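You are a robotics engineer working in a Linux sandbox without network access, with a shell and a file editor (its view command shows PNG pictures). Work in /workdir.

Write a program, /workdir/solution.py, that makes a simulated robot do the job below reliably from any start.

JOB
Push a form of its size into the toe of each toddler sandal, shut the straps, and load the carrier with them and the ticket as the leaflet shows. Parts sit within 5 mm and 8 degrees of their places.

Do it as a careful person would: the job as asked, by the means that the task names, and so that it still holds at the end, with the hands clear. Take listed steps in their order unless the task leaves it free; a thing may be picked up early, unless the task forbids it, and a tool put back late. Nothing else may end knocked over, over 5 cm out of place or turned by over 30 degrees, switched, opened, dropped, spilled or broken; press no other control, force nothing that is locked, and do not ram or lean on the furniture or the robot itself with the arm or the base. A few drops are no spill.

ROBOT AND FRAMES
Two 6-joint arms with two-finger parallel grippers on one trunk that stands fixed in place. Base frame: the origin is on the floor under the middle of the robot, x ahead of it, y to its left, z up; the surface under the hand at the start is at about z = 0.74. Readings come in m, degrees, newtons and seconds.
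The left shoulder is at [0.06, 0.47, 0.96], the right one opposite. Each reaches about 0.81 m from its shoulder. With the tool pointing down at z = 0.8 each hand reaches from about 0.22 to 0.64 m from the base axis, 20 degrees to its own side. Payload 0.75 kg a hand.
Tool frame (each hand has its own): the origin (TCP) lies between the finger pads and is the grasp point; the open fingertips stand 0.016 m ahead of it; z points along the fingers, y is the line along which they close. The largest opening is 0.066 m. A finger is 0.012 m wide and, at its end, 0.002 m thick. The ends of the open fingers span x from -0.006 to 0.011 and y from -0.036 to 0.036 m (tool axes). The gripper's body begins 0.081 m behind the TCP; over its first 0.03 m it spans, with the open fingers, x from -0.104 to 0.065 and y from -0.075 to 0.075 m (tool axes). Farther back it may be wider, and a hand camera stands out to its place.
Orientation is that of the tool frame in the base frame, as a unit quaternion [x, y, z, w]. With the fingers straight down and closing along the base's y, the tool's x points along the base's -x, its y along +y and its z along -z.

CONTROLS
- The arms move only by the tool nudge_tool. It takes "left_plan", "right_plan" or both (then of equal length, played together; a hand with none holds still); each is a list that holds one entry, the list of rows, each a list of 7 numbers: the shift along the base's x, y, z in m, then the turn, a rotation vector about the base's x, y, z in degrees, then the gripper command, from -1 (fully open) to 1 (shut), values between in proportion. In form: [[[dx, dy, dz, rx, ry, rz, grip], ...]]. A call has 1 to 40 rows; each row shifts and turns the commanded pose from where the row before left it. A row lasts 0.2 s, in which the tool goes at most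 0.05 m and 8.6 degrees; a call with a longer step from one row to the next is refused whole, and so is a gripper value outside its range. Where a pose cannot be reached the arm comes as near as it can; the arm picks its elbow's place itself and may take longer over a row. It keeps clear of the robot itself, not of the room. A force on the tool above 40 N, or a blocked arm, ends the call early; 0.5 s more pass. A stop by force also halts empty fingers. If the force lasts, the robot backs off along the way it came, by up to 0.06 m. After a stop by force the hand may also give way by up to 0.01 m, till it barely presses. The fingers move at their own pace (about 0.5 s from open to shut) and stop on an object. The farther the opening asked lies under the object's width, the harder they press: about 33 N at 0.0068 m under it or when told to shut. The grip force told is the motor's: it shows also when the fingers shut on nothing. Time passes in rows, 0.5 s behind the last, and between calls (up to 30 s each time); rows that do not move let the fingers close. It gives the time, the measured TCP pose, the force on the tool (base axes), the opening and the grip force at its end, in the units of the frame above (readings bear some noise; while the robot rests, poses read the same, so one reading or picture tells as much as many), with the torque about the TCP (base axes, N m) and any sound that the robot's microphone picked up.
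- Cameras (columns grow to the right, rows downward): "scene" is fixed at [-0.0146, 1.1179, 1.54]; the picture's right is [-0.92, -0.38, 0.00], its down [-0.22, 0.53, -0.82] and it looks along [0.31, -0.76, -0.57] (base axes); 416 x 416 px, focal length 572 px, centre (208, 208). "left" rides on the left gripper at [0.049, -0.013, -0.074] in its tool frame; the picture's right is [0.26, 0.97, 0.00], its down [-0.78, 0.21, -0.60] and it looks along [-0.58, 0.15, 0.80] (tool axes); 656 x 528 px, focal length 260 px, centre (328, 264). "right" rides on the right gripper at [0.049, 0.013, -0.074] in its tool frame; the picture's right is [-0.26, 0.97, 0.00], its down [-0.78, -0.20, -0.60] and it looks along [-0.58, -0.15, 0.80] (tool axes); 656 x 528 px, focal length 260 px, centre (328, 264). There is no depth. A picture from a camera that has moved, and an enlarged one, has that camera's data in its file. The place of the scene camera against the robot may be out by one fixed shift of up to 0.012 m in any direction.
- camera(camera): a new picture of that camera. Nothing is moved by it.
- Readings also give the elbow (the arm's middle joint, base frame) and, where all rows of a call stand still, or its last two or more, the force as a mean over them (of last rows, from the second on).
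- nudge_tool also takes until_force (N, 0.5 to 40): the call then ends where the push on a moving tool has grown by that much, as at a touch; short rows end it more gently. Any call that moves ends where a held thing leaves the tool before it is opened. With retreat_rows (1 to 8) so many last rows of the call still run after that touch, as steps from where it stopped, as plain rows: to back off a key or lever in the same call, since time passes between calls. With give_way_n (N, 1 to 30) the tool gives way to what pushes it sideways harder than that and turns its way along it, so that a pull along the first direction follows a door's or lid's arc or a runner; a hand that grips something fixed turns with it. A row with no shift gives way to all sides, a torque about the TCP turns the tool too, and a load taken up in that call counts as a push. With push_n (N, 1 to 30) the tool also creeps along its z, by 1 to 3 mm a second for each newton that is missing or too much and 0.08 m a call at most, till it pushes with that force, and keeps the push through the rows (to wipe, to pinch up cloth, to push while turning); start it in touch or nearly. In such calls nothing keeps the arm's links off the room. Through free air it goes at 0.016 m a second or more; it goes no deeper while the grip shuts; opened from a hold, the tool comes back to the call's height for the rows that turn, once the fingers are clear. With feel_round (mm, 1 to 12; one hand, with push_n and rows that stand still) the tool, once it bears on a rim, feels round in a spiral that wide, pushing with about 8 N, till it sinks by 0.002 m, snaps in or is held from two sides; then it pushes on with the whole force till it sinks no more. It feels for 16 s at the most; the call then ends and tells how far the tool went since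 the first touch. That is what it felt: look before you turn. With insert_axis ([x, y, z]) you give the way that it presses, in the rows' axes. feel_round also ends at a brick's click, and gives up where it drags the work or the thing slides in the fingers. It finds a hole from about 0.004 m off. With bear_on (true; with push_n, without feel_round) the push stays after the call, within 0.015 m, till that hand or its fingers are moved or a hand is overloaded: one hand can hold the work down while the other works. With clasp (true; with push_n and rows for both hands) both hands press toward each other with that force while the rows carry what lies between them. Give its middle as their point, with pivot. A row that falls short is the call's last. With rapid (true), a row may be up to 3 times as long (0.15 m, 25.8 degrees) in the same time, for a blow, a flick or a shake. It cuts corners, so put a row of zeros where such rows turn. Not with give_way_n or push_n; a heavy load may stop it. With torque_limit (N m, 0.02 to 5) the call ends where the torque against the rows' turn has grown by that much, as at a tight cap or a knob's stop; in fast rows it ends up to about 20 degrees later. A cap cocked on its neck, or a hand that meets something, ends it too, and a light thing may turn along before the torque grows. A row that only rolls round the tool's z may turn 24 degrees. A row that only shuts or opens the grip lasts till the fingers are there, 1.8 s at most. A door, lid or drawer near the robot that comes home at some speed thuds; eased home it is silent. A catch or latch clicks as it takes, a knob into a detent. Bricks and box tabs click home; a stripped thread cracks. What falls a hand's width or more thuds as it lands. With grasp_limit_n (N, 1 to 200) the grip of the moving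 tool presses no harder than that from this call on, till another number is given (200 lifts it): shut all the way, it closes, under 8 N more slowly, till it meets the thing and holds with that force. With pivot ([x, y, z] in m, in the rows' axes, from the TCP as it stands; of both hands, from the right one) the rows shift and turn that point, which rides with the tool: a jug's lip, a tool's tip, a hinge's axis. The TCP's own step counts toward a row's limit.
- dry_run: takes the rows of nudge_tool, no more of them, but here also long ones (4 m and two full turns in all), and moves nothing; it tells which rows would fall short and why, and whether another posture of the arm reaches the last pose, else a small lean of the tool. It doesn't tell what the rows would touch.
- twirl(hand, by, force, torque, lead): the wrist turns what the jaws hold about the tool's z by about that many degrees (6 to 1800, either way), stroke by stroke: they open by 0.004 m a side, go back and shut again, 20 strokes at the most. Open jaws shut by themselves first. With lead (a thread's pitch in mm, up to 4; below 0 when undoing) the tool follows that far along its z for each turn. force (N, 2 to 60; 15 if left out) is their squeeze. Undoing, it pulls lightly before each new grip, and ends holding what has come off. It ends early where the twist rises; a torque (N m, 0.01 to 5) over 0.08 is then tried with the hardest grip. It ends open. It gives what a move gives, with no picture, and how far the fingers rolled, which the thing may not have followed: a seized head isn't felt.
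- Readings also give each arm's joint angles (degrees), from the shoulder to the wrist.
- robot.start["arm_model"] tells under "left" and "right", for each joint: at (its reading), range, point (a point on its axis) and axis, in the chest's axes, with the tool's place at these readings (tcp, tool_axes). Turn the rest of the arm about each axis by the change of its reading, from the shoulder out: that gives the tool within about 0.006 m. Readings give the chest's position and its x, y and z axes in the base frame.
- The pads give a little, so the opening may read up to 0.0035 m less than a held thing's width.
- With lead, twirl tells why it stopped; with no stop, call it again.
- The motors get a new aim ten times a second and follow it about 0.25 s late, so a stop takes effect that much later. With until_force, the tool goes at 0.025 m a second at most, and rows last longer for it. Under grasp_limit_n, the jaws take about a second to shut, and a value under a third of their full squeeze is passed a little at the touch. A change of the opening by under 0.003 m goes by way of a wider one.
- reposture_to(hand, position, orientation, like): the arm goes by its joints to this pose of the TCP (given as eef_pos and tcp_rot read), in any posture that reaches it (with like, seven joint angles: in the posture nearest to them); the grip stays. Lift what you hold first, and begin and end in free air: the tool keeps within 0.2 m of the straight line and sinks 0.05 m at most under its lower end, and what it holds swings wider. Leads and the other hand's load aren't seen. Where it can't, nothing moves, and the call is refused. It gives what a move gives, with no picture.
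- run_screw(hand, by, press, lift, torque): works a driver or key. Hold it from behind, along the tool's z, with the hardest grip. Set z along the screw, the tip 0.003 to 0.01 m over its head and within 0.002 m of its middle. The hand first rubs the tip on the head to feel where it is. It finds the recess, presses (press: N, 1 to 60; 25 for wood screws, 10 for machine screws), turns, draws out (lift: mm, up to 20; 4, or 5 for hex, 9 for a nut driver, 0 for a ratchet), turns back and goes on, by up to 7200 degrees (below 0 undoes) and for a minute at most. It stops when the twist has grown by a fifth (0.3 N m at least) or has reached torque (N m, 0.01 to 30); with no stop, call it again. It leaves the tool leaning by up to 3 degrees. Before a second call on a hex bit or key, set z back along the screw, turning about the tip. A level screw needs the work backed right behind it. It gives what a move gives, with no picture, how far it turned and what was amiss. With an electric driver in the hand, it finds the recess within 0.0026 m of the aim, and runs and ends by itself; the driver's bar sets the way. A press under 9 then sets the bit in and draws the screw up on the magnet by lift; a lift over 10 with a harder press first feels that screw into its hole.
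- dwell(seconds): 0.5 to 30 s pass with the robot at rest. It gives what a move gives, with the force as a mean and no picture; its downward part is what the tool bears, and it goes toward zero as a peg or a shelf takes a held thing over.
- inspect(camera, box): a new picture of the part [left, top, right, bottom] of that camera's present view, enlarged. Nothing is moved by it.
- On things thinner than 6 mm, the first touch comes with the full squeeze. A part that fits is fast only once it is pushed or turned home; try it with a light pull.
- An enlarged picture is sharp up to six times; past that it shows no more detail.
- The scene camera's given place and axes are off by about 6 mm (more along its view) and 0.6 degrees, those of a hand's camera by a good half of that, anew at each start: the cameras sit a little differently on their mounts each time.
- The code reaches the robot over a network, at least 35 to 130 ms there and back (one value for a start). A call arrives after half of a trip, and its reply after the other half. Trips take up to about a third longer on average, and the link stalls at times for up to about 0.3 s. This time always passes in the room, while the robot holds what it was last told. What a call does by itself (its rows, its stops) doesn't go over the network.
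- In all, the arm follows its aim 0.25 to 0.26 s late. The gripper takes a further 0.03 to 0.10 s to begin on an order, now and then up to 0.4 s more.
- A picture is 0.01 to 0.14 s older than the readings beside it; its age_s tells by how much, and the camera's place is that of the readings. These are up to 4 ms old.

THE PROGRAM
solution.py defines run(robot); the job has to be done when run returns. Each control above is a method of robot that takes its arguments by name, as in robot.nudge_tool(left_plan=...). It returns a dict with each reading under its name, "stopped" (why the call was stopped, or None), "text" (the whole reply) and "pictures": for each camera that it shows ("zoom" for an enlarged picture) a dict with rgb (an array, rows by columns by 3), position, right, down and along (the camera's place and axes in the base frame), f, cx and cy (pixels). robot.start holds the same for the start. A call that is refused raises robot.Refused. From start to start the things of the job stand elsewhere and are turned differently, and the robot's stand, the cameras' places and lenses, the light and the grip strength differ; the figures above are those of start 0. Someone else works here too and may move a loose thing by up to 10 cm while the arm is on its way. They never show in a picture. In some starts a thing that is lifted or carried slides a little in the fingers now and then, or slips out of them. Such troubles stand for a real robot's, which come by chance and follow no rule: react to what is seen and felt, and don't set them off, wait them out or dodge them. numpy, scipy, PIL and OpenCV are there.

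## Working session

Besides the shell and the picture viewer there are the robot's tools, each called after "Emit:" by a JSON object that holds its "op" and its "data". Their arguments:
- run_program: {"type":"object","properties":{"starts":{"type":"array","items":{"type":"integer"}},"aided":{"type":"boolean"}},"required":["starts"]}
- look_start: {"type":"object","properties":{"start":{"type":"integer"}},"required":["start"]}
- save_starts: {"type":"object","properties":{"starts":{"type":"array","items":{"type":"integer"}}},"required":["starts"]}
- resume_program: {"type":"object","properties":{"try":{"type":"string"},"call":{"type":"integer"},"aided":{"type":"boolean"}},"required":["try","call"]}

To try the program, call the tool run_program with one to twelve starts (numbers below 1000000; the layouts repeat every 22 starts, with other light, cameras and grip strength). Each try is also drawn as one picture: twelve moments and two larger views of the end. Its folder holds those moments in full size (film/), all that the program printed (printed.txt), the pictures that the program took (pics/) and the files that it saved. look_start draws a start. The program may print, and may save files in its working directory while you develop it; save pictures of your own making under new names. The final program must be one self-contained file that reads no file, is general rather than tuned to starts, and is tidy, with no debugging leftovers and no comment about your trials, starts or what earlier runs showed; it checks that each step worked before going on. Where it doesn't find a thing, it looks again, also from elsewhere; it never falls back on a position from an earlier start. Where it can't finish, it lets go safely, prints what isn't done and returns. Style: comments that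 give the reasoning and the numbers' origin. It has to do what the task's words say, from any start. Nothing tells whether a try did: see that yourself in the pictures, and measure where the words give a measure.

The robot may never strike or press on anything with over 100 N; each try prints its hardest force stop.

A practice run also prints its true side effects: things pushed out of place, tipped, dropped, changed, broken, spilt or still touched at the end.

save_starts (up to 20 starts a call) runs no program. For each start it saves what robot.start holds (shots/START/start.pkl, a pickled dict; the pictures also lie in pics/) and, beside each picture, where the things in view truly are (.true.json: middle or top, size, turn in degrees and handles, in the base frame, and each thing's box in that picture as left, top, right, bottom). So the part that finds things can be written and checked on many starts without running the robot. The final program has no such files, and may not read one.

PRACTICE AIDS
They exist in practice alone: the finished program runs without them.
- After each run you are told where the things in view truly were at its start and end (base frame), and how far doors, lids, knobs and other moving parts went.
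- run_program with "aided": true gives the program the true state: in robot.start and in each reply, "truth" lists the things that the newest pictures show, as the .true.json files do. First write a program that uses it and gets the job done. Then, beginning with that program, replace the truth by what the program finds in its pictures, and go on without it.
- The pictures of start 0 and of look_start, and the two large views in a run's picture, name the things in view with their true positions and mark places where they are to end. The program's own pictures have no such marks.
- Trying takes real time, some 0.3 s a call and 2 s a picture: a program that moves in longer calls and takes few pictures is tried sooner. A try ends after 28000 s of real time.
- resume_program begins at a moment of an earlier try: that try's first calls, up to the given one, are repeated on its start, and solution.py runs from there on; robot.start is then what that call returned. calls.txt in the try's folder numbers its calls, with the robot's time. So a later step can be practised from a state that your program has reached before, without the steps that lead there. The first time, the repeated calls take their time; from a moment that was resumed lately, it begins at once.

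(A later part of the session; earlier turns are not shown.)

```bash
cd /workdir && cat src/p9_job.py
```

```text
# ---------------------------------------------------------------- the job

LABEL_SEEN = 0.36           # of refine() for a label, which is small: 0.45 and up where there is one, under 0.3 elsewhere
IN_POCKET = np.r_[0.01, 0.01, 2 * MM, 0.04, 0.02, 0.1]          # how a sandal may lie, perhaps on the pocket's rim
AS_SEEN = np.r_[0.01, 0.01, 4 * MM, 0.01, 0.01, 0.05]           # how far two views may misplace the plate
IN_SLOT = np.r_[1 * MM, 1 * MM, 1 * MM, 0.02, 0.06, 0.03]
MOST_TRIES = 10
TROUBLES = Failed, ValueError       # the latter comes of a fit or a choice that has nothing to go by


def from_behind(pose, turn, slope):
    """The direction of a look from behind a thing, turned and sloping down by these angles (degrees)."""
    return pose[:3, :3] @ rot(2, turn * DEG) @ rot(1, slope * DEG)[:, 0]


class Job(Cell):
    """The steps of the leaflet. Each raises Failed if it finds that it has not worked."""

    def __init__(self, robot):
        super().__init__(robot)
        self.tries = collections.Counter()
        self.source = None      # where the held thing was taken from
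        self.stand_moved = self.inspected = False
        self.pushed = np.zeros(3)       # how far the carrier has been pushed, in its own frame

    # -- taking and putting down

    def sight(self, thing, views, freedom=ON_TABLE):
        """Refine a thing's pose from close views; it may have been moved by a centimetre or two. Returns by how much."""
        turned = [thing.at(frame(thing.pose[:3, 3], rot(2, turn * DEG) @ thing.pose[:3, :3])) for turn in range(-15, 16, 5)]
        score, seen = max((refine(views, guess, freedom, hiding=self.in_front(thing))
                           for guess in (thing, search(views, turned, 0.02)[0][1])), key=lambda entry: entry[0])
        moved = np.dot(gap(seen.pose, thing.pose), (1, thing.radius))
        if score < (CONFIRMED if moved < 0.005 else SEEN):
            raise Failed(f"the {thing.name} is not where it was")
        thing.pose = seen.pose
        return moved

    def check_grip(self, arm):
        low, high = self.held.held_opening
        if not low < arm.opening < high:
            raise Failed(f"the {self.held.name} is not between the fingers")

    def pick(self, arm, thing, hold, lift=True):
        self.open_up(arm)
        for last in False, False, True:         # what has been moved may still be moving
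            self.travel(arm, approach(thing.pose @ hold)[-1])
            if self.sight(thing, [self.look(arm)]) < 0.006:
                break
            if last or self.accesses(thing, thing.pose, np.all(thing.holds == hold, axis=(1, 2)))[self.arms.index(arm)].min() > 8:
                raise Failed(f"the {thing.name} has been moved")
        way = approach(thing.pose @ hold)
        thing.tire_of(hold)
        arm.set_opening(thing.approach_opening, grasp_limit_n=thing.squeeze(hold))
        try:
            arm.move(way[2], way[1], step=0.012, tolerance=0.0018)
            arm.move(way[0], step=0.005, tolerance=0.0013)
            arm.set_opening(0)
            self.held, self.hold, self.source = thing, inv(thing.pose) @ arm.pose, thing.pose
            self.check_grip(arm)
            if lift:
                arm.move(way[1], raised(way[0], CARRYING_HEIGHT + 0.002), step=0.007)
                self.check_grip(arm)
        except Failed:
            self.let_go(arm, thing.approach_opening, way[1:])
            raise

    def let_go(self, arm, opening, way):
        self.held = None
        arm.set_opening(opening, grasp_limit_n=200)
        arm.move(*way, step=0.008)

    def put_down(self, arm, pose, look=True):
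        thing = self.held
        self.travel(arm, raised(pose @ self.hold, CARRYING_HEIGHT + 0.005))
        if look:
            self.sight_held(arm)
        way = approach(pose @ self.hold)
        arm.move(way[1], step=0.008, tolerance=0.001)
        arm.move(raised(way[0], -0.0015), step=0.004, free=False)
        thing.pose = pose
        self.let_go(arm, thing.approach_opening, way[1:])

    def fetch(self, thing, goals):
        """Take up the thing by a hold that suits its use, by way of a stop if need be. Returns the arm."""
        for _ in range(4):
            cost, arm, hold, stop = self.transfer(thing, goals)
            if cost == np.inf:
                break
            self.pick(arm, thing, hold)
            if stop is None:
                return arm
            self.put_down(arm, stop, look=isinstance(thing, Sandal))
        raise Failed(f"no hand can bring the {thing.name} to its place")

    def sight_held(self, arm, hiding=()):
        """See how the held thing lies between the fingers. Returns the view."""
        self.check_grip(arm)
        view = self.look(arm)
        self.held.pose = view.tool @ inv(self.hold)
        pose, share, _ = fit_outline([view], self.held, self.held.reaches, self.held.play, view.tool, hiding)
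        if share < 0.12:
            raise Failed(f"the {self.held.name} has turned in the fingers")
        self.held.pose, self.hold = pose, inv(pose) @ view.tool
        return view

    def reach_down(self, arm, opening, way, step=0.008, tolerance=0.0015):
        """Bring the empty fingers to the first of the poses, and on through the others."""
        self.open_up(arm)
        if opening < FULL_OPENING:
            arm.set_opening(opening)
        self.travel(arm, way[0])
        arm.move(*way[1:], step=step, tolerance=tolerance)

    # -- the carrier

    def make_easy(self, cost_of, easy):
        if (shift := self.best_shift(cost_of, easy)) is not None:
            self.push_carrier(shift)

    def push_carrier(self, shift):
        _, arm, way = self.carrier_stroke(shift)
        if arm is None:
            raise Failed("no hand can push the carrier")
        self.reach_down(arm, FULL_OPENING, way[:-1], 0.012)
        along, push = unit(way[-1][:3, 3] - way[-2][:3, 3]), self.carrier.pose[:3, :3] @ shift
        edge = beads(apply(self.carrier.pose, ring(*PLATE_HALF, PLATE_TOP)), 0, MM)
        touch = first_touch(hand(FULL_OPENING), way[-1], along, np.vstack([edge] + [thing.beads for thing in self.load]))
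        end = shifted(touch, push)
        try:
            arm.move(touch, end, step=0.005, free=False)
            lag = (end[:3, 3] - arm.pose[:3, 3]) @ unit(push)       # the soft arm trails by about 1 mm for each newton
            arm.move(shifted(end, np.clip(lag, 0, 0.012) * unit(push)), step=0.005, free=False)
        finally:
            self.move_carrier(shifted(self.carrier.pose, push))
            self.pushed += shift
            arm.move(shifted(arm.pose, -0.012 * along), step=0.008)
        self.check_carrier(arm)

    def restore_carrier(self):
        """Push the carrier back to about where it stood, as far as a hand can."""
        options = [-self.pushed * share * (slant, 1, 0) for share in (1, 0.8, 0.6) for slant in (1, 0)]
        for shift in [shift for shift in options if self.carrier_stroke(shift)[0] < 4][:1]:
            self.push_carrier(shift)
        self.pushed[:] = 0

    # -- sandals

    def examine(self, sandal):
        """Look at a sandal on the carrier from two sides; it is part of the load while it sits in its pocket."""
        views = self.look_round(self.nearest_arm(sandal.pose[:3, 3]), apply(sandal.pose, sandal.middle),
                                [from_behind(sandal.pose, turn, 58) for turn in (-50, 50)])
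        self.track_carrier(views)
        if sandal in self.load:
            self.load.remove(sandal)
        self.sight(sandal, views, IN_POCKET)
        angle = sandal.strap_angle(views)
        sandal.latched &= angle < 20 * DEG
        sandal.strap = 0 if angle < 20 * DEG else angle if angle < 55 * DEG else sandal.strap_rest      # a raised strap springs to its rest
        if self.is_seated(sandal, views):
            sandal.pose = flat(*sandal.pose[:2, 3], yaw_of(sandal.pose), self.carrier.place_of(sandal)[2, 3])
            self.load.append(sandal)

    def is_seated(self, sandal, views):
        """A pocket has 3 mm of play and is 5 mm deep, so a sandal that is level and low and near enough is in it.

        Two views may misjudge a height by 2 mm, but then they misjudge the plate's as well.
        """
        plate = fit_outline(views, self.carrier, (6, 4, 2), AS_SEEN, hiding=self.in_front(self.carrier))[0]
        off = inv(self.carrier.at(plate).place_of(sandal)) @ sandal.pose
        ends = box((-70, 70), (-25, 25), [0]) * sandal.scale * MM
        errors = apply(off, ends) - ends
        return np.abs(errors[:, :2]).max() < 4.5 * MM and errors[:, 2].max() < 4.6 * MM     # the soles' edges stand 2 mm high

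    def seat(self, sandal):
        if sandal.pose is None:
            raise Failed(f"the {sandal.name} is not to be seen")
        if gap(sandal.pose, self.carrier.place_of(sandal))[0] < 0.02:       # a second look, before it is taken out again
            self.examine(sandal)
            if sandal in self.load:
                return
        if self.seating_cost(sandal) > 3:
            self.make_easy(lambda: self.seating_cost(sandal) + min(self.stuffing_cost(sandal), 25), 6)
        arm = self.fetch(sandal, self.accesses(sandal, self.carrier.place_of(sandal)))
        self.put_down(arm, self.carrier.place_of(sandal))
        self.examine(sandal)

    # -- forms

    def clear(self, form):
        """Push a form out into the open. Returns whether there was a way."""
        _, arm, way, shift = self.clearing_stroke(form)
        if arm is None:
            return False
        self.reach_down(arm, 0, way)
        touch = first_touch(hand(0), way[-1], unit(shift), form.beads)
        arm.move(touch, shifted(touch, shift), step=0.004, free=False)
        arm.move(shifted(touch, shift - 0.012 * unit(shift)), step=0.008)
        form.pose = self.laid(form.at(shifted(form.pose, shift))).pose
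        self.recover()
        return True

    def insert_form(self, sandal):
        lost = [form for form in self.forms if form.size == sandal.size and form.pose is None]
        if lost and self.sight_form(sandal, lost[0]):       # it has dropped just where it was to go
            return self.forms.remove(lost[0])
        self.make_easy(lambda: self.stuffing_cost(sandal), 6.5)
        forms = self.forms_for(sandal)
        if not forms:
            raise Failed(f"no form {sandal.size} is to be seen")
        if min(self.accesses(form, form.pose).min() for form in forms) > 8 and any(map(self.clear, forms)):
            return
        goals = self.insertions(forms[0], sandal)
        form = min(forms, key=lambda form: self.transfer(form, goals)[0])
        arm = self.fetch(form, goals)
        for again in True, False:
            _, way = self.insertion(arm, form, sandal, self.hold, 30)
            if way is None:
                raise Failed(f"the {form.name} lies badly in the fingers")
            if again:
                self.travel(arm, raised(way[-1], 0.02))
                view = self.sight_held(arm)
                seen = refine([view], sandal, np.r_[1.5 * MM, 1.5 * MM, 1e-5, 1e-5, 1e-5, 0.01], hiding=self.in_front(sandal))
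                if seen[0] > SEEN:      # the form may hide most of it
                    sandal.pose = seen[1].pose
        arm.move(way[-1], step=0.008, tolerance=0.0008)
        try:
            arm.move(*way[-2:5:-1], step=0.004, tolerance=0.0012)
            arm.move(*way[5::-1], step=0.004, free=False)
            self.check_grip(arm)
        except Failed:
            arm.move(*way[len(way) // 2:], step=0.006)
            raise
        self.let_go(arm, arm.opening + 0.007, way[1::2] + way[-1:])
        released = inv(sandal.pose) @ way[0] @ inv(self.hold)
        sandal.form = form.at(frame((released[0, 3], 0, FOOTBED * sandal.scale * MM)))
        self.forms.remove(form)

    def sight_form(self, sandal, form):
        """Look for the form's label in the sandal; note where the form lies and whether it is home. Returns if it is there."""
        views = self.look_round(self.nearest_arm(sandal.pose[:3, 3]), apply(sandal.pose, sandal.middle),
                                [from_behind(sandal.pose, turn, 72) for turn in (-50, 50)], 0.1)
        self.sight(sandal, views, np.r_[0.01, 0.01, 1e-5, 1e-5, 1e-5, 0.05])
        label, strap = Label(sandal.size), sandal.placed[len(sandal.parts):]
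        guesses = [[label.at(sandal.pose @ frame(mm(x, 0, FOOTBED) * sandal.scale, rot(2, turn * DEG)) @ frame(-label.middle * (1, 1, 0)))
                    for turn in range(-24, 25, 6)] for x in (-45, -22, 1)]
        score, label = max((refine(views, search(views, near, 0.014, strap)[0][1], hiding=strap) for near in guesses),
                           key=lambda entry: entry[0])
        if score > LABEL_SEEN:
            sandal.form = form.at(inv(sandal.pose) @ label.pose)
        return score > LABEL_SEEN

    def push_form(self, sandal):
        """The limits leave a margin for the error of the measurement; in the end, the best that can be had will do."""
        for beyond in 0.004, 0.005, 0.006, 0.006, 0.006, 0.006, None:       # the sandal first gives way in its pocket
            if not self.sight_form(sandal, sandal.form):
                self.forms.append(sandal.form)
                sandal.form = None
                raise Failed(f"no form lies upright in the {sandal.name}")
            short, aside, turn = sandal.form_errors
            sandal.stuffed = short < 1.5 * MM and aside < 4.2 * MM and turn < 6 * DEG or not beyond and short < 5 * MM
            if sandal.stuffed or not beyond:
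                return
            form = sandal.form.at(sandal.pose @ sandal.form.pose)
            if short < 1.5 * MM or short < 4 * MM and turn > 6 * DEG:
                self.straighten(sandal, form)
            else:
                self.shove(sandal, form, beyond)

    def shove(self, sandal, form, beyond):
        _, arm, way = self.form_stroke(sandal, form)
        if arm is None:
            raise Failed(f"no hand can push the {form.name}")
        ahead = unit(way[-1][:3, 3] - way[-2][:3, 3])
        end = shifted(first_touch(hand(PUSHING_OPENING), way[-1], ahead, form.at(sandal.form_home).beads), beyond * ahead)
        self.reach_down(arm, PUSHING_OPENING, way[:2], 0.006, 0.0013)
        arm.move(*way[2:6], end, step=0.003, free=False)
        arm.move(shifted(end, -0.012 * ahead), raised(shifted(end, -0.016 * ahead), 0.035), step=0.008)

    def straighten(self, sandal, form):
        """Swing the form's rear about its nose, to where its offset and its turn use like shares of what is allowed."""
        nose = mm(FORM_HALF_LENGTH, 0, 0) * sandal.scale
        place = apply(sandal.form.pose, nose)
        turn = place[1] / (nose[0] + 5 * MM / (8 * DEG))
        side = np.sign(turn - yaw_of(sandal.form.pose))
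        _, arm, way = self.side_stroke(sandal, form, side)
        if arm is None:
            raise Failed(f"no hand can straighten the {form.name}")
        across = -side * sandal.pose[:3, 1]
        end = first_touch(hand(0), way[-1], across, form.at(sandal.pose @ frame(place, rot(2, turn)) @ frame(-nose)).beads)
        self.reach_down(arm, 0, way[:2], 0.006, 0.001)
        arm.move(way[2], end, step=0.003, free=False)
        arm.move(way[2], way[0], step=0.006)

    # -- straps

    def shut_strap(self, sandal):
        _, arm, way = self.strap_stroke(sandal)
        if arm is None:
            raise Failed(f"no hand can reach the strap of the {sandal.name}")
        self.reach_down(arm, 0, way[:2])
        shut = sandal.at(sandal.pose)
        shut.strap = 0
        touch = first_touch(hand(0), way[-1], (0, 0, -1), shut.beads[len(sandal.body_beads):])
        clicks = arm.clicks
        try:
            arm.move(*way[2:], touch, step=0.006, free=False)
            for press in 0.002, 0.004, 0.006, 0.008:
                if arm.clicks == clicks:
                    arm.move(raised(touch, -press), step=0.002, free=False)
        finally:
            arm.move(raised(touch, 0.03), step=0.008)
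        # A strap that lay shut already and does not click under the deepest press had caught before.
        sandal.strap, sandal.latched = 0, arm.clicks > clicks or sandal.strap == 0
        self.examine(sandal)

    # -- the ticket

    def sight_ticket(self, slot):
        """Look from two sides at the ticket as it stands in a slot."""
        self.ticket.pose = slot
        return self.look_round(self.nearest_arm(slot[:3, 3]), apply(slot, self.ticket.middle), SIDE_BY_SIDE, 0.08)

    def corner_first(self, arm, slot):
        """The way into a slot, which is only 2 mm longer than the ticket is wide.

        The ticket goes in tilted, one corner first; that corner is brought against the slot's end, and the
        card is stood up on it. The numbers are the corner's sideways offset and height (mm), and the tilt.
        """
        stations = [(-3, 22, 10), (-3, 11, 10), (1.2, 11, 10), (1.5, 11, 0), (0.7, 6, 0), (0, 1, 0)]
        ways = [slot @ np.array([frame(mm(0, side * (27 + out), z), rot(0, -side * tilt * DEG)) @ frame(mm(0, -side * 27, 0))
                                 for out, z, tilt in stations]) @ self.hold for side in (1, -1)]
        return max(ways, key=lambda way: arm.margin(way).min())

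    def slot_in(self, arm, block):
        """Put the held ticket into the slot of the holder or the stand, and let go."""
        for _ in range(4):
            way = self.corner_first(arm, block.pose)
            if gap(arm.goal, way[0])[0] > 0.02:
                self.travel(arm, raised(way[0], 0.008))
            arm.move(raised(way[0], 0.002), step=0.005, tolerance=0.0015)
            view = self.sight_held(arm)
            pose, share, length = fit_outline([view], block, (8, 4, 2), np.r_[2 * MM, 4 * MM, 1e-5, 1e-5, 1e-5, 0.01],
                                              hiding=self.ticket.placed)
            if share * length > 0.015:
                block.pose = pose
            way = self.corner_first(arm, block.pose)
            arm.move(way[0], step=0.004, tolerance=0.001)
            arm.move(*way[1:-1], step=0.002, free=False)
            self.sight_held(arm, block.placed)
            x, _, z = (inv(block.pose) @ self.ticket.pose)[:3, 3]
            if abs(x) < 0.005 and z < SLOT_DEPTH - 0.005:
                arm.move(raised(way[-1], 0.006 - z), step=0.002, free=False)
                self.ticket.pose = block.pose
                return self.let_go(arm, FULL_OPENING, approach(way[-1])[2:])
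            arm.move(raised(way[-1], SLOT_DEPTH + 0.008), step=0.004)
        raise Failed("the ticket does not go into the slot")

    def sight_stand(self):
        views = self.sight_ticket(self.ticket.pose)
        self.sight(self.stand, views)
        self.ticket.pose = raised(self.stand.pose, Ticket.rest)
        self.sight(self.ticket, views, IN_SLOT)

    def move_stand(self, arm, hold, pose):
        self.pick(arm, self.stand, hold, lift=False)
        self.stand_moved = True
        try:
            arm.move(pose @ hold, step=0.002, free=False)
        finally:
            self.let_go(arm, Stand.approach_opening, approach(arm.goal)[1:])
        self.stand.pose, self.ticket.pose = pose, raised(pose, Ticket.rest)

    def load_ticket(self):
        ticket = self.ticket
        if ticket.pose is None:
            raise Failed("the ticket is not to be seen")
        if gap(ticket.pose, self.carrier.pose @ Carrier.slot)[0] < 0.03:
            return self.examine_ticket(self.carrier.pose @ Carrier.slot)
        self.sight_stand()
        self.make_easy(self.ticket_cost, 4)
        if not self.stand_moved and (plan := self.stand_plan()):
            self.move_stand(*plan)
            self.sight_stand()
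            self.make_easy(self.ticket_cost, 3)
        cost, arm, hold, slot = self.ticket_plan()
        if cost == np.inf:
            raise Failed("no hand can bring the ticket to its holder")
        self.pick(arm, ticket, hold)
        self.sight_held(arm)
        holder = Holder().at(self.carrier.pose @ slot)
        self.slot_in(arm, holder)
        self.examine_ticket(holder.pose)

    def examine_ticket(self, slot):
        """The ticket is part of the load while it stands in the holder; on top of it, it would be 16 mm higher."""
        ticket = self.ticket
        if ticket in self.load:
            self.load.remove(ticket)
        self.sight(ticket, self.sight_ticket(slot), IN_SLOT * 3)
        off = inv(slot) @ ticket.pose
        if np.abs(apply(off, ticket.middle) - ticket.middle).max() > 6 * MM or tilt_of(off) > 10 * DEG:
            raise Failed("the ticket does not stand in its holder")
        ticket.pose = slot
        self.load.append(ticket)

    # -- the whole

    def free_hand(self, arm):
        """Put back what the hand still holds, and open it."""
        with contextlib.suppress(Failed):       # fingers that have lost their load may take a moment to shut
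            arm.send([arm.command] * 4)
        if self.held:
            with contextlib.suppress(Failed):
                self.check_grip(arm)
                if self.held is self.ticket:
                    self.slot_in(arm, Holder().at(self.source))
                else:
                    self.put_down(arm, self.source, look=False)
        if self.held:
            self.held = None
            arm.set_opening(max(arm.opening + 0.007, 0.01), grasp_limit_n=200)
        self.open_up(arm)

    def recover(self):
        """Free the hand, and look where everything is now."""
        for _ in range(3):
            try:
                if self.active:
                    self.free_hand(self.active)
                return self.survey()
            except TROUBLES as failure:
                print(f"Looking round: {failure}.")

    def due(self):
        """The next step for each sandal and for the ticket, in the leaflet's order: (what for, step, *things)."""
        for sandal in self.sandals:
            if sandal not in self.load:
                yield f"seat the {sandal.name}", self.seat, sandal
            elif not sandal.form:
                yield f"put a form into the {sandal.name}", self.insert_form, sandal
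            elif not sandal.stuffed:
                yield f"push the form home in the {sandal.name}", self.push_form, sandal
            elif not sandal.latched:
                yield f"shut the strap of the {sandal.name}", self.shut_strap, sandal
        if self.ticket not in self.load:
            yield "put the ticket into its holder", self.load_ticket
        if abs(self.pushed[1]) > 0.02:
            yield "push the carrier back", self.restore_carrier
        if not self.inspected:
            yield "check the load", self.inspect_load

    def attempt(self, aim, step, *things):
        self.tries[aim] += 1
        try:
            step(*things)
        except TROUBLES as failure:
            print(f"Trying to {aim}: {failure}.")
            for form in self.forms:
                form.allow_for_falls()
            self.recover()

    def begin(self):
        for last in False, False, True:
            try:
                self.calibrate()
                break
            except TROUBLES as failure:
                if last:
                    raise
                print(f"Calibrating: {failure}.")
        self.recover()

    def inspect_load(self):
        """A last look from each hand."""
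        load = len(self.load)
        self.check_load([view for arm in self.arms for view in self.check_carrier(arm)])
        if len(self.load) < load:
            raise Failed("not all of the load is in its place")
        self.inspected = True

    def work(self):
        """The steps build on each other, so the work ends at the first that cannot be done."""
        while (entry := next(self.due(), None)) and self.tries[entry[0]] < MOST_TRIES:
            self.attempt(*entry)

    def finish(self):
        """Leave the hands empty and clear, and tell what is not done."""
        with contextlib.suppress(*TROUBLES):
            if self.active:
                self.free_hand(self.active)
                self.park()
        undone = [aim for aim, *_ in self.due()]
        undone += [f"set the form straight in the {sandal.name}" for sandal in self.sandals
                   if sandal.stuffed and np.any(np.greater(sandal.form_errors, (5 * MM, 5 * MM, 8 * DEG)))]
        print(f"Not done: {'; '.join(undone)}." if undone else "The carrier is loaded.")


def run(robot):
    job = Job(robot)
    try:
        job.begin()
        job.work()
    except TROUBLES as failure:
        print(f"Giving up: {failure}.")
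    job.finish()
```

```bash
cd /workdir && cat src/p7_plan.py
```

```text
# ---------------------------------------------------------------- planning

# Choices are made by cost: 1 is about a 20 degree tilt of the hand, a joint at the end of its range, or 3.5 mm of room.
STOP_COST = 3           # of putting a thing down on the way, to take it up anew
SLIP_COST = 11          # of lifting a form high by its sloping walls
CLEAR_HEIGHT = 0.125    # above the table: over the open straps, which are the tallest things
CARRYING_HEIGHT = 0.014
PUSHING_OPENING = 0.004     # the two fingers together are then as wide as the flat part of a form's lip
FORM_ATTITUDES = [(roll * DEG, pitch * DEG) for roll in (16, 9, 0, -7, 22) for pitch in (9, 0, 18, -7)]


def risk(room):
    """The cost of passing something this closely; the hand's scatter is about a millimetre."""
    return 10 * np.exp(-np.maximum(room, -0.01) / (1.5 * MM))


def strain(arm, ways):
    """For each row of poses, a cost for coming near the ends of the working range; infinite beyond them."""
    margin = arm.margin(ways).min(axis=-1)
    return np.where(margin > 0.5 * DEG, np.exp(-margin / (4 * DEG)), np.inf)


def approach(T):
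    """The way out from a hold: up till the tips are free, then back along the fingers, so that the camera sees the thing."""
    return np.stack([T, raised(T, 0.012), raised(T, 0.025), backed(raised(T, 0.025), 0.04)], axis=-3)


def way_out(solid, T, obstacles, axes, rise):
    """Climb from T in small steps, each time stepping aside (along `axes`) to where there is most room.

    Returns the poses and the least room on the way. Backward, it is the way in.
    """
    sidesteps = np.array(list(itertools.product((0, -2, 2, -4, -6), (0, -1, 1), [3.0]))) * MM
    penalty = 0.12 * np.linalg.norm(sidesteps[:, :2], axis=1)
    way, least = [T], solid.room(T, obstacles, 0.012)
    while way[-1][2, 3] < T[2, 3] + rise and least > -2 * MM:
        options = np.repeat(way[-1][None], len(sidesteps), axis=0)
        options[:, :3, 3] += sidesteps @ axes.T
        room = solid.room(options, obstacles, 0.008)
        best = np.argmax(room - penalty)
        way.append(options[best])
        least = min(least, room[best])
    return way, least


def first_touch(solid, T, direction, beads):
    """The pose at which the solid first touches the beads, coming along the direction through T."""
    line = np.array([shifted(T, step * np.asarray(direction)) for step in np.arange(-0.03, 0.02, 0.5 * MM)])
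    return line[np.argmin(np.maximum(solid.room(line, beads, 0.003), 0))]


def spread_out(poses, points):
    """Where the points lie, seen from above, with each of the poses."""
    return points @ poses[:, :2, :3].transpose(0, 2, 1) + poses[:, None, :2, 3]


def within(corners, points, margin):
    """Whether the points lie in the convex hull of the corners, seen from above and widened by the margin."""
    edges = ConvexHull(corners[:, :2]).equations
    return np.all(points[..., :2] @ edges[:, :2].T + edges[:, 2] < margin, axis=-1)


def slants(headings, leans, sides):
    """Hand orientations (from angles in degrees) with their costs."""
    return [(pointing(heading * DEG, lean * DEG, side * DEG), abs(lean - 10) / 50 + abs(side) / 40)
            for heading, lean, side in itertools.product(headings, leans, sides)]


def tip_ways(pose, points, orientations):
    """For each of the (orientation, cost), the poses that lead the fingertips along points of the frame `pose`, and the costs."""
    hands = np.array([tips_at(np.zeros(3), R) for R, _ in orientations])
    return pose @ np.array([frame(point) for point in points]) @ hands[:, None], [cost for _, cost in orientations]


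class Planner:
    """Chooses arms, holds and ways, from where the things are believed to be."""

    def __init__(self, arms):
        self.arms, self.carrier, self.stand, self.ticket = arms, Carrier(), Stand(), Ticket()
        self.sandals = [Sandal(*key) for key in Carrier.pockets]
        self.forms = [Form(sandal.size) for sandal in self.sandals]
        self.load = []                  # what rides on the carrier
        self.leaflet_foot = np.inf
        self.floor = None               # points where things have stood: between them there is surely table

    @property
    def things(self):
        return [thing for thing in [self.carrier, self.stand, self.ticket, *self.sandals, *self.forms] if thing.pose is not None]

    def obstacles(self, *without, near=None):
        """Beads of the things. Those off the carrier were mostly seen only from afar, so they are given 4 mm more."""
        found = np.vstack([np.zeros((0, 4))] + [thing.beads + (0, 0, 0, 4 * MM * (thing not in self.load + [self.carrier]))
                                                for thing in self.things if thing not in without])
        return found if near is None else found[np.linalg.norm(found[:, :3] - near[:3, 3], axis=1) < 0.3]

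    def forms_for(self, sandal):
        return [form for form in self.forms if form.size == sandal.size and form.pose is not None]

    def support(self, points):
        """The height of the table or the plate under the points."""
        local = (points[..., :2] - self.carrier.pose[:2, 3]) @ self.carrier.pose[:2, :2]
        return TABLE + PLATE_TOP * np.all(np.abs(local) < PLATE_HALF, axis=-1)

    def laid(self, form):
        """An upright form as it comes to rest where it is: as low as it can, with part of its rim perhaps on the plate."""
        pose, rim = flat(*form.pose[:2, 3], yaw_of(form.pose)), form.rim
        heights = self.support(apply(pose, rim)) - TABLE
        z, along, across = linprog((1, -5 * MM, 0), -np.c_[np.ones(len(rim)), rim[:, :2]], -heights, bounds=(None, None)).x
        return form.at(pose @ frame((0, 0, z), rot(1, -np.arcsin(along)) @ rot(0, np.arcsin(across))))

    def move_carrier(self, pose):
        pose = flat(*pose[:2, 3], yaw_of(pose))     # made anew, lest rounding errors compound
        for thing in self.load:
            thing.pose = pose @ inv(self.carrier.pose) @ thing.pose
        self.carrier.pose = pose

    @contextlib.contextmanager
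    def supposing(self):
        """Try out changes to the things, and undo them afterward."""
        before, load = [(thing, dict(vars(thing))) for thing in self.things], list(self.load)
        try:
            yield
        finally:
            self.load = load
            for thing, state in before:
                thing.__dict__ = state

    # -- getting about

    def past_leaflet(self, solid, poses):
        """How far the solid sticks out beyond a plane that leans back by 25 degrees, in front of the leaflet."""
        normal = np.array([1, 0, -np.tan(25 * DEG)])
        levels = normal @ np.asarray(poses)[..., :3, :]
        return (levels[..., :3] @ solid.corners.T).max(axis=-1) + levels[..., 3] - normal @ (self.leaflet_foot, 0, TABLE)

    def overhead(self, arm, solid, T, height):
        """Poses from T up to where the solid is `height` above the table, then back from the leaflet."""
        up = raised(T, max(TABLE + height - solid.lowest(T), 0))
        inward = unit((arm.shoulder - up[:3, 3]) * (1, 1, 0))
        up = next((U for U in (shifted(up, inward * step) for step in (0, 0.01, 0.025, 0.05)) if arm.margin(U) > 0), up)
        return [up, shifted(up, (-max(self.past_leaflet(solid, up) + 0.015, 0), 0, 0))]

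    def route(self, arm, solid, start, goal, obstacles, least_height, clearance):
        """Joint angles up, across and down to the goal, no higher than it takes to pass everything; None if there is no way."""
        for height in np.arange(least_height, 0.3, 0.012):
            out, back = (self.overhead(arm, solid, T, height) for T in (start, goal))
            try:
                legs = arm.straight_path(start, out, 0.015), arm.straight_path(goal, [goal] + back, 0.015)
            except Failed:
                continue
            across = arm.joint_path(legs[0][-1], legs[1][-1])
            poses = np.array([arm.tool_pose(q) for q in across])
            # A blend of joint angles rises or dips on the way; where the arm allows, that is evened out.
            even, heights = poses.copy(), solid.lowest(poses)
            even[:, 2, 3] += np.linspace(heights[0], heights[-1], len(poses)) - heights
            if arm.margin(even).min() > 0:
                across, poses = list(arm.solve(even)), even
            if (solid.lowest(poses).min() > TABLE + least_height - 0.007 and self.past_leaflet(solid, poses).max() < 0.005
                    and solid.room(poses, obstacles).min() > clearance):
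                return legs[0] + across + legs[1][-2::-1]
        return None

    def carrying_route(self, arm, thing, hold, goal):
        """The route on which a slip would do least harm.

        What falls under 3 cm stays upright. So the thing is turned and brought near while it is low over free
        table, and only then lifted over what is in the way.
        """
        solid, obstacles = hand(arm.opening).joined(thing.solid, inv(hold)), self.obstacles(thing)

        def leg(start, end):
            return self.route(arm, solid, start, end, obstacles, CARRYING_HEIGHT, 0.012)

        def harm(path):
            poses = [arm.tool_pose(q) for q in path]
            motion = [np.dot(gap(*pair), (1, 0.3)) for pair in zip(poses, poses[1:])]
            return motion @ np.interp(solid.lowest(poses[1:]) - TABLE, (0.03, 0.06), (0.15, 1))

        here, there = arm.goal @ inv(hold), goal @ inv(hold)
        places = here[:2, 3] + box(np.arange(-0.3, 0.31, 0.03), np.arange(-0.6, 0.61, 0.03), [0])[:, :2]
        halts = np.array([flat(*place, yaw_of(there), TABLE + CARRYING_HEIGHT) for place in places[within(self.floor, places, 0)]]) @ hold
        halts = halts[arm.margin(halts) > 2 * DEG]
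        detours = np.linalg.norm(halts[:, None, :2, 3] - [arm.goal[:2, 3], goal[:2, 3]], axis=-1)
        halts, detours = (array[solid.room(halts, obstacles) > 0.014] for array in (halts, detours))
        chosen = {index for weights in [(0.2, 1), (1, 1), (1, 0.2)] for index in np.argsort(detours @ weights)[:4]}
        legs = [(leg(arm.goal, halts[index]), leg(halts[index], goal)) for index in chosen]
        return min(filter(None, [leg(arm.goal, goal)] + [first + last for first, last in legs if first and last]), key=harm, default=None)

    def viewpoints(self, arm, target, distance, headings=range(-180, 180, 15)):
        """Reachable tool poses, high above the things, whose camera sees the target well clear of the fingers.

        Returns the poses and the lines of sight.
        """
        mount, solid = arm.camera_mount(), hand(FULL_OPENING)
        turns = np.array([R for R, _ in slants(headings, range(-45, 31, 10), range(-30, 31, 10))])
        sights = turns @ mount[:3, :3] @ unit(np.array([0, -0.4, 1]))
        poses = np.array([frame(target - distance * sight - R @ mount[:3, 3], R) for R, sight in zip(turns, sights)])
        usable = ((arm.margin(poses) > 3 * DEG) & (solid.lowest(poses) > TABLE + CLEAR_HEIGHT)
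                  & (self.past_leaflet(solid, poses) < -0.015))
        return poses[usable], sights[usable]

    # -- carrying things

    def reach_costs(self, thing, poses):
        """The cost of each arm (second last axis) and hold (last axis) with the thing at the poses, were it alone."""
        holds = poses[..., None, :, :] @ thing.holds
        ways = np.stack([holds, raised(holds, 0.07), approach(holds)[..., -1, :, :]], axis=-3)
        tips = np.vstack([TIP_EDGE + (0, side * (thing.approach_opening / 2 + 2 * MM), 0) for side in (1, -1)])
        tips = tips @ np.swapaxes(holds[..., :3, :3], -1, -2) + holds[..., None, :3, 3]
        clear = (BODY.lowest(holds) > TABLE + 8 * MM) & np.all(tips[..., 2] > self.support(tips), axis=-1)
        return np.stack([np.where(clear, strain(arm, ways), np.inf) for arm in self.arms], axis=-2) + thing.hold_costs / 2

    def accesses(self, thing, pose, wanted=True):
        """For each arm and hold, the cost of taking the thing up from this pose or putting it down there."""
        costs = np.where(wanted, self.reach_costs(thing, pose), np.inf)
        usable = np.isfinite(costs).any(axis=0)
        obstacles = np.vstack([self.obstacles(thing, near=pose), thing.at(pose).beads])
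        room = hand(thing.approach_opening).room(approach(pose @ thing.holds[usable]), obstacles, 0.012).min(axis=1, initial=1)
        costs[:, usable] += np.where(room > 1.5 * MM, risk(room), np.inf)
        return costs

    def stops(self, thing):
        """Free places to put a thing down on the way, and the room round them."""
        poses = np.array([flat(x, y, yaw * DEG) for x in np.arange(0.24, 0.7, 0.025) for y in np.arange(-0.55, 0.56, 0.025)
                          for yaw in range(0, 360, 30)]) @ frame(-thing.middle * (1, 1, 0))
        feet = spread_out(poses, thing.solid.corners[ConvexHull(thing.solid.corners[:, :2]).vertices])
        poses = poses[within(self.floor, feet, 0.01).all(axis=1) & (feet[..., 0].max(axis=1) < self.leaflet_foot - 0.02)]
        on_plate = self.support(poses[:, :3, 3]) > TABLE
        poses, on_top = poses[~on_plate], raised(poses[on_plate], PLATE_TOP)
        # For a sandal, the carrier's top may be the only free place that both arms reach.
        on_top = on_top[self.stands_level(thing, on_top)] if isinstance(thing, Sandal) else self.props(thing)
        others = np.vstack([self.obstacles(thing, self.carrier)[::3], self.carrier.holder_beads])
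        room = np.r_[thing.solid.room(poses, self.obstacles(thing)[::3], 0.04), thing.solid.room(on_top, others, 0.04)]
        return np.r_[poses, on_top][room > 0.012], room[room > 0.012]

    def props(self, form):
        """Poses in which a form leans with its nose on the edge of the plate; its widest place is then 6 mm off the table."""
        edge = 12 * MM * form.scale
        leant = frame((0, 0, PLATE_TOP), rot(1, -np.arcsin(PLATE_TOP / (edge + FORM_FOOT * form.scale * MM)))) @ frame((-edge, 0, 0))
        return np.array([self.carrier.pose @ frame(R=rot(2, k * np.pi / 2)) @ frame((-PLATE_HALF[k % 2], along, 0)) @ leant
                         for k in range(4) for along in np.linspace(-1, 1, 25) * (PLATE_HALF[1 - k % 2] - 0.04)])

    def stands_level(self, sandal, poses):
        """Whether the plate between the pockets bears the sole for 20 mm on all sides of its middle."""
        sole = box(np.linspace(-70, 70, 21), np.linspace(-28, 28, 7), [0]) * sandal.scale * MM
        points = spread_out(inv(self.carrier.pose) @ poses, sole)
        borne = np.all(np.abs(points) < PLATE_HALF - 0.005, axis=-1)
        for other in self.sandals:
            borne &= ~within(apply(Carrier.pockets[other.size, other.foot], other.parts[0][::2]), points, 0.006)
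        reaches = np.where(borne[..., None], sole[:, :2] @ rounded(0, 330, 12, 2).T, 0)
        return reaches.max(axis=1).min(axis=1) > 0.02

    def transfer(self, thing, goals):
        """How to bring the thing to its use, given what each arm and hold costs there.

        Returns the cost, the arm and the hold to take it with, and where to put it down on the way (or None).
        """
        picks = self.accesses(thing, thing.pose)
        cost, choice, stop = (picks + goals).min(), picks + goals, None
        if cost > picks.min() + goals.min() + STOP_COST:
            stops, room = self.stops(thing)
            extra = STOP_COST + thing.haul_cost * np.linalg.norm(stops[:, :3, 3] - thing.pose[:3, 3], axis=1) + (0.04 - room) / 0.03
            there = self.reach_costs(thing, stops)
            least = (picks + there).min(axis=(1, 2)) + (there + goals).min(axis=(1, 2)) + extra
            for k in np.argsort(least)[:200]:
                if least[k] > cost - 0.2:
                    break
                there = self.accesses(thing, stops[k], np.isfinite(picks) | np.isfinite(goals))
                total = (picks + there).min() + (there + goals).min() + extra[k]
                if total < cost:
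                    cost, choice, stop = total, picks + there, stops[k]
        arm, index = np.unravel_index(choice.argmin(), choice.shape)
        return cost, self.arms[arm], thing.holds[index], stop

    def insertion(self, arm, form, sandal, hold, limit=15):
        """The cheapest way to bring a held form into the mouth of the toe: (cost, tool poses from the release upward).

        The fingers have to pass between the heel wall's posts and the open strap, which takes the hand
        rolled away from the strap or leaning well back. The form is let go 3 mm above the footbed.
        """
        best = limit, None
        solid = hand(form.width + 2 * MM).joined(form.solid, inv(hold))
        obstacles = self.obstacles(form, near=sandal.pose)
        for roll, pitch in FORM_ATTITUDES:
            R = rot(1, pitch) @ rot(0, -sandal.foot * roll)
            height = FOOTBED * sandal.scale * MM + 3 * MM - solid.lowest(frame(R=R) @ hold)
            releases = np.array([sandal.pose @ frame(((nose - FORM_HALF_LENGTH) * sandal.scale * MM, y * MM, height), R) @ hold
                                 for nose in (34, 37, 40, 43) for y in (0, -1.5, 1.5)])
            if arm.margin(releases[0]) < 0 or BODY.lowest(releases[0]) < TABLE + PLATE_TOP + 5 * MM:
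                continue
            room = solid.room(releases, obstacles, 0.006)
            fuss = abs(roll) / (20 * DEG) + abs(pitch) / (30 * DEG)
            if 2 * risk(room.max()) + fuss > best[0]:
                continue
            way, room = way_out(solid, releases[room.argmax()], obstacles, sandal.pose[:3, :3], 0.054)
            cost = 2 * risk(room) + fuss + strain(arm, way[::3] + [raised(way[-1], 0.02)])
            if cost < best[0]:
                best = cost, way
        return best if best[1] else (np.inf, None)

    def insertions(self, form, sandal):
        """For each arm and hold, the cost of the insertion that it allows; those far above the best of their kind are left out."""
        costs = np.full((len(self.arms), len(form.holds)), np.inf)
        firm = np.array([form.is_firm(hold) for hold in form.holds])
        for index, k in itertools.product(np.argsort(form.hold_costs), range(len(self.arms))):
            limit = min(costs[:, firm == firm[index]].min() + STOP_COST + 1, 15)
            costs[k, index] = self.insertion(self.arms[k], form, sandal, form.holds[index], limit)[0]
        return costs + SLIP_COST * ~firm

    # -- strokes with the fingertips

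    def stroke(self, ways, costs, opening, obstacles, onward=(0, 0, 0)):
        """The cheapest of the ways (rows of tool poses): (cost, arm, poses).

        The arm must also be able to go `onward` from the last pose, and to lift off.
        """
        last = shifted(ways[:, -1:], onward)
        ends = np.concatenate([raised(ways[:, :1], 0.03), ways, last, raised(last, 0.06)], axis=1)
        costs = np.array([strain(arm, ends) for arm in self.arms]) + costs
        costs[:, BODY.lowest(ways).min(axis=1) < TABLE + PLATE_TOP + 5 * MM] = np.inf
        best = np.inf, None, None
        for index in np.argsort(costs.min(axis=0))[:80]:
            if costs[:, index].min() >= best[0]:
                break
            room = hand(opening).room(ways[index], obstacles, 0.012).min()
            if (cost := costs[:, index].min() + risk(room)) < best[0]:
                best = cost, self.arms[costs[:, index].argmin()], ways[index]
        return best

    def form_stroke(self, sandal, form):
        """Down between the heel wall and the form (3 poses), then on to home, aiming at the sandal's axis under the toe cap.

        There is only room to go down with the fingers leaning over the form. But so they would bear down on its
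        lip and swing it round, so they lean the other way as they start to push.
        """
        x, y, _ = apply(inv(sandal.pose) @ form.pose, mm(-FORM_HALF_LENGTH, 0, 0) * sandal.scale) / sandal.scale / MM
        tip = FORM_HOME + FORM_HALF_LENGTH / 2
        line = sandal.pose @ frame(mm(tip, 0, 0) * sandal.scale, rot(2, np.arctan2(-y, tip - x))) @ frame(mm(-tip, 0, 0) * sandal.scale)
        x = min(x, -17)
        tips = mm((x - 3, 0, 72), (x - 4, 0, 53), (x - 6.5, 0, 42), (x, 0, 39), (x + 8, 0, 37),
                  *np.linspace((x + 16, 0, 37), (6, 0, 37), 4)) * sandal.scale
        ways, costs = [], []
        for turned, entry, lean, side in itertools.product((0, 1), range(-35, 16, 10), range(-15, 36, 10), range(-15, 16, 5)):
            # The finger is a wedge: its two edges slope by 21 and 11 degrees. Leans are taken from its middle line.
            leans = np.r_[[entry] * 3, np.array([0.6, 0.25]) * (entry - lean) + lean, [lean] * 4] + (-5 if turned else 5)
            turns = [rot(0, side * DEG) @ leaning(angle * DEG, turned) for angle in leans]
            ways.append([line @ frame(tip - R @ TIP_EDGE[turned], R) for tip, R in zip(tips, turns)])
            costs.append(max(15 - lean, 0) / 10 + abs(lean - entry) / 80 + abs(side) / 10)
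        costs += risk(hand(PUSHING_OPENING).room(np.array(ways)[:, 2], form.beads, 0.012))
        obstacles = np.vstack([sandal.beads, self.obstacles(form, sandal, near=sandal.pose)])
        obstacles[:len(sandal.body_beads), 3] -= 2 * MM     # a brush against the heel wall only shifts the sandal in its pocket
        return self.stroke(np.array(ways), costs, PUSHING_OPENING, obstacles)

    def side_stroke(self, sandal, form, side):
        """Down beside the lip of a form that lies askew in the toe, on its left (side 1) or its right (-1)."""
        x, y, _ = apply(inv(sandal.pose) @ form.pose, mm(6 - FORM_HALF_LENGTH, 0, 0) * sandal.scale)
        orientations = slants(range(0, 360, 30), range(-20, 41, 10), range(-30, 31, 10))
        ways, costs = zip(*(tip_ways(sandal.pose, mm((0, side * out, 75), (0, side * out, 55), (0, side * out, 38)) * sandal.scale + (x, y, 0),
                                     orientations) for out in (20, 25)))
        return self.stroke(np.concatenate(ways), np.concatenate(costs), 0, np.vstack([form.beads, self.obstacles(near=sandal.pose)]))

    def strap_stroke(self, sandal):
        """Down outside the strap, then round its hinge with it, to just over its crown as it lies shut."""
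        arc = [HINGE + radius * np.array([np.cos(angle * DEG), np.sin(angle * DEG)])
               for angle, radius in [(52, 68), (70, 66), (90, 65), (110, 64), (125, 64)]]
        outside = 96 + 0.8 * max(sandal.strap - STRAP_OPEN, 0) / DEG
        line = np.array([(outside, 110), (outside, 74), *arc, (-6, 68)])
        tips = np.c_[np.full(len(line), np.mean(STRAP_EDGES)), line * (-sandal.foot, 1)] * sandal.scale * MM
        obstacles = np.vstack([self.obstacles(sandal, near=sandal.pose), sandal.beads[:len(sandal.body_beads)]])
        return self.stroke(*tip_ways(sandal.pose, tips, slants(range(0, 360, 30), range(-20, 51, 10), range(-30, 31, 10))), 0, obstacles)

    def clearing_stroke(self, form):
        """Push a form that the fingers cannot get round out into the open: (cost, arm, poses, shift)."""
        on_table = np.all(self.support(apply(form.pose, form.rim)) == TABLE)
        others = self.obstacles(form) if on_table else np.vstack([self.obstacles(form, self.carrier), self.carrier.holder_beads])
        room, options = min(form.solid.room(form.pose, others), 0) - MM, []
        for heading, length in itertools.product(range(0, 360, 30), (0.03, 0.05, 0.08)):
            shift = length * rot(2, yaw_of(form.pose) + heading * DEG)[:, 0]
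            swept = np.array([shifted(form.pose, share * shift) for share in np.linspace(0.2, 1, 5)])
            if within(self.floor, swept[-1, :2, 3], 0) and form.solid.room(swept, others).min() > room:
                cost = self.accesses(form, self.laid(form.at(swept[-1])).pose).min()
                options.append((cost + 20 * length + abs(np.sin(heading * DEG)), shift))    # pushed from the side, it tends to turn
        best = np.inf, None, None, None
        for cost, shift in sorted(options, key=lambda option: option[0])[:8]:
            if cost < best[0]:
                centre, along = apply(form.pose, form.middle), unit(shift)
                start = centre - along * (np.max((centre - form.beads[:, :3]) @ along) + 0.008)
                start[2] = self.support(np.linspace(start, centre + shift)).max() + 0.006
                ways = tip_ways(frame(start), mm(*box([0], [0], (90, 60, 35, 15, 0))),
                                slants(range(0, 360, 30), range(-20, 41, 10), (-15, 0, 15)))
                effort, arm, way = self.stroke(*ways, 0, self.obstacles(near=form.pose), shift + 0.008 * along)
                best = min(best, (cost + effort, arm, way, shift), key=lambda option: option[0])
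        return best

    def carrier_stroke(self, shift):
        """Push the carrier at its end by a shift (in its own frame); two open fingers keep it from turning."""
        swept = np.array([self.carrier.pose @ frame(share * shift) @ inv(self.carrier.pose) for share in (0.5, 1)])
        others = self.obstacles(self.carrier, *self.load)
        if min(thing.solid.room(swept @ thing.pose, others).min() for thing in [self.carrier] + self.load) < 0.008:
            return np.inf, None, None
        edge = -shift / abs(shift[1]) * PLATE_HALF[1] + (0, 0, 0.005)       # in line with the carrier's middle
        clear = mm(0, -np.sign(shift[1]), 0)
        tips = [edge + 22 * clear + (0, 0, z) for z in (0.09, 0.06, 0.035, 0.015, 0)] + [edge + 12 * clear]
        return self.stroke(*tip_ways(self.carrier.pose, tips, slants((-90, 90), range(-40, 46, 5), (-3, 0, 3))), FULL_OPENING,
                           self.obstacles(self.carrier), self.carrier.pose[:3, :3] @ (shift - 10 * clear))

    # -- where the carrier should stand

    def seating_cost(self, sandal):
        goals = self.accesses(sandal, self.carrier.place_of(sandal))
        return goals.min() + max(self.transfer(sandal, goals)[0] - 3 * STOP_COST, 0) if goals.min() < np.inf else np.inf

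    def stuffing_cost(self, sandal):
        """The cost of all that is to be done to the sandal once it is in its pocket."""
        with self.supposing():
            sandal.pose, sandal.strap = self.carrier.place_of(sandal), sandal.strap_rest
            self.load.append(sandal)
            form = Form(sandal.size, sandal.pose @ frame(mm(-8, 0, FOOTBED * sandal.scale)))
            taking = min((self.accesses(other, other.pose).min() for other in self.forms_for(sandal)), default=0)
            return taking + self.insertions(form, sandal).min() + self.form_stroke(sandal, form)[0] + self.strap_stroke(sandal)[0]

    def ticket_plan(self, with_taking=True):
        """The cost, the arm, the hold and the ticket's pose in the holder; it may face either way."""
        picks = self.accesses(self.ticket, self.ticket.pose) if with_taking else self.ticket.hold_costs / 2
        places = [self.carrier.pose @ Carrier.slot @ turn for turn in (np.eye(4), HALF_TURN)]
        costs = np.array([picks + self.accesses(self.ticket, place) for place in places])
        place, arm, index = np.unravel_index(costs.argmin(), costs.shape)
        return costs.min(), self.arms[arm], self.ticket.holds[index], inv(self.carrier.pose) @ places[place]

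    def stand_plan(self):
        """A better place for a stand whose ticket is too far or too askew to be taken safely: (arm, hold, pose), or None.

        It stays well within the 5 cm and 30 degrees by which things may be out of place.
        """
        stand, ticket = self.stand, self.ticket
        best, plan = self.ticket_plan()[0], None
        picks = self.accesses(stand, stand.pose)
        for heading, length, turn in itertools.product(range(90, 271, 30), (0.018, 0.033), (0, -10, 10, -20, 20)) if best > 6 else []:
            with self.supposing():
                stand.pose = shifted(stand.pose @ frame(R=rot(2, turn * DEG)), length * rot(2, heading * DEG)[:, 0])
                ticket.pose = raised(stand.pose, Ticket.rest)
                if stand.solid.room(stand.pose, self.obstacles(stand, ticket)) > 0.006:
                    costs = picks + self.accesses(stand, stand.pose, np.isfinite(picks))
                    arm, index = np.unravel_index(costs.argmin(), costs.shape)
                    if (cost := costs.min() / 2 + 20 * length) < best and (cost := cost + self.ticket_plan()[0]) < best:
                        best, plan = cost, (self.arms[arm], stand.holds[index], stand.pose)
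        return plan

    def ticket_cost(self):
        """If taking the ticket is what is hard, its stand can still be moved."""
        return min(self.ticket_plan()[0], 4 + 2 * self.ticket_plan(with_taking=False)[0])

    def best_shift(self, cost_of, easy):
        """How far to push the carrier along, if the next stage is not easy where it stands; else None.

        Between the arms, the far side of the table is at the very end of their reach. So a push that also
        brings the carrier nearer is preferred; none may bring it toward the leaflet.
        """
        best, best_shift = cost_of(), None
        for length, slant, way in itertools.product((25, 50, 75, 100, 130), (-0.25, 0, 0.25), (1, -1)) if best > easy else []:
            shift = mm(slant, way, 0) * length
            farther = (self.carrier.pose[:3, :3] @ shift)[0]
            cost = 1 + 20 * length * MM + 20 * farther
            if cost + easy / 2 < best and farther < 0.008:
                cost += self.carrier_stroke(shift)[0]
                with self.supposing():
                    self.move_carrier(self.carrier.pose @ frame(shift))
                    if cost + easy / 2 < best and (cost := cost + cost_of()) < best:
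                        best, best_shift = cost, shift
        return best_shift
```

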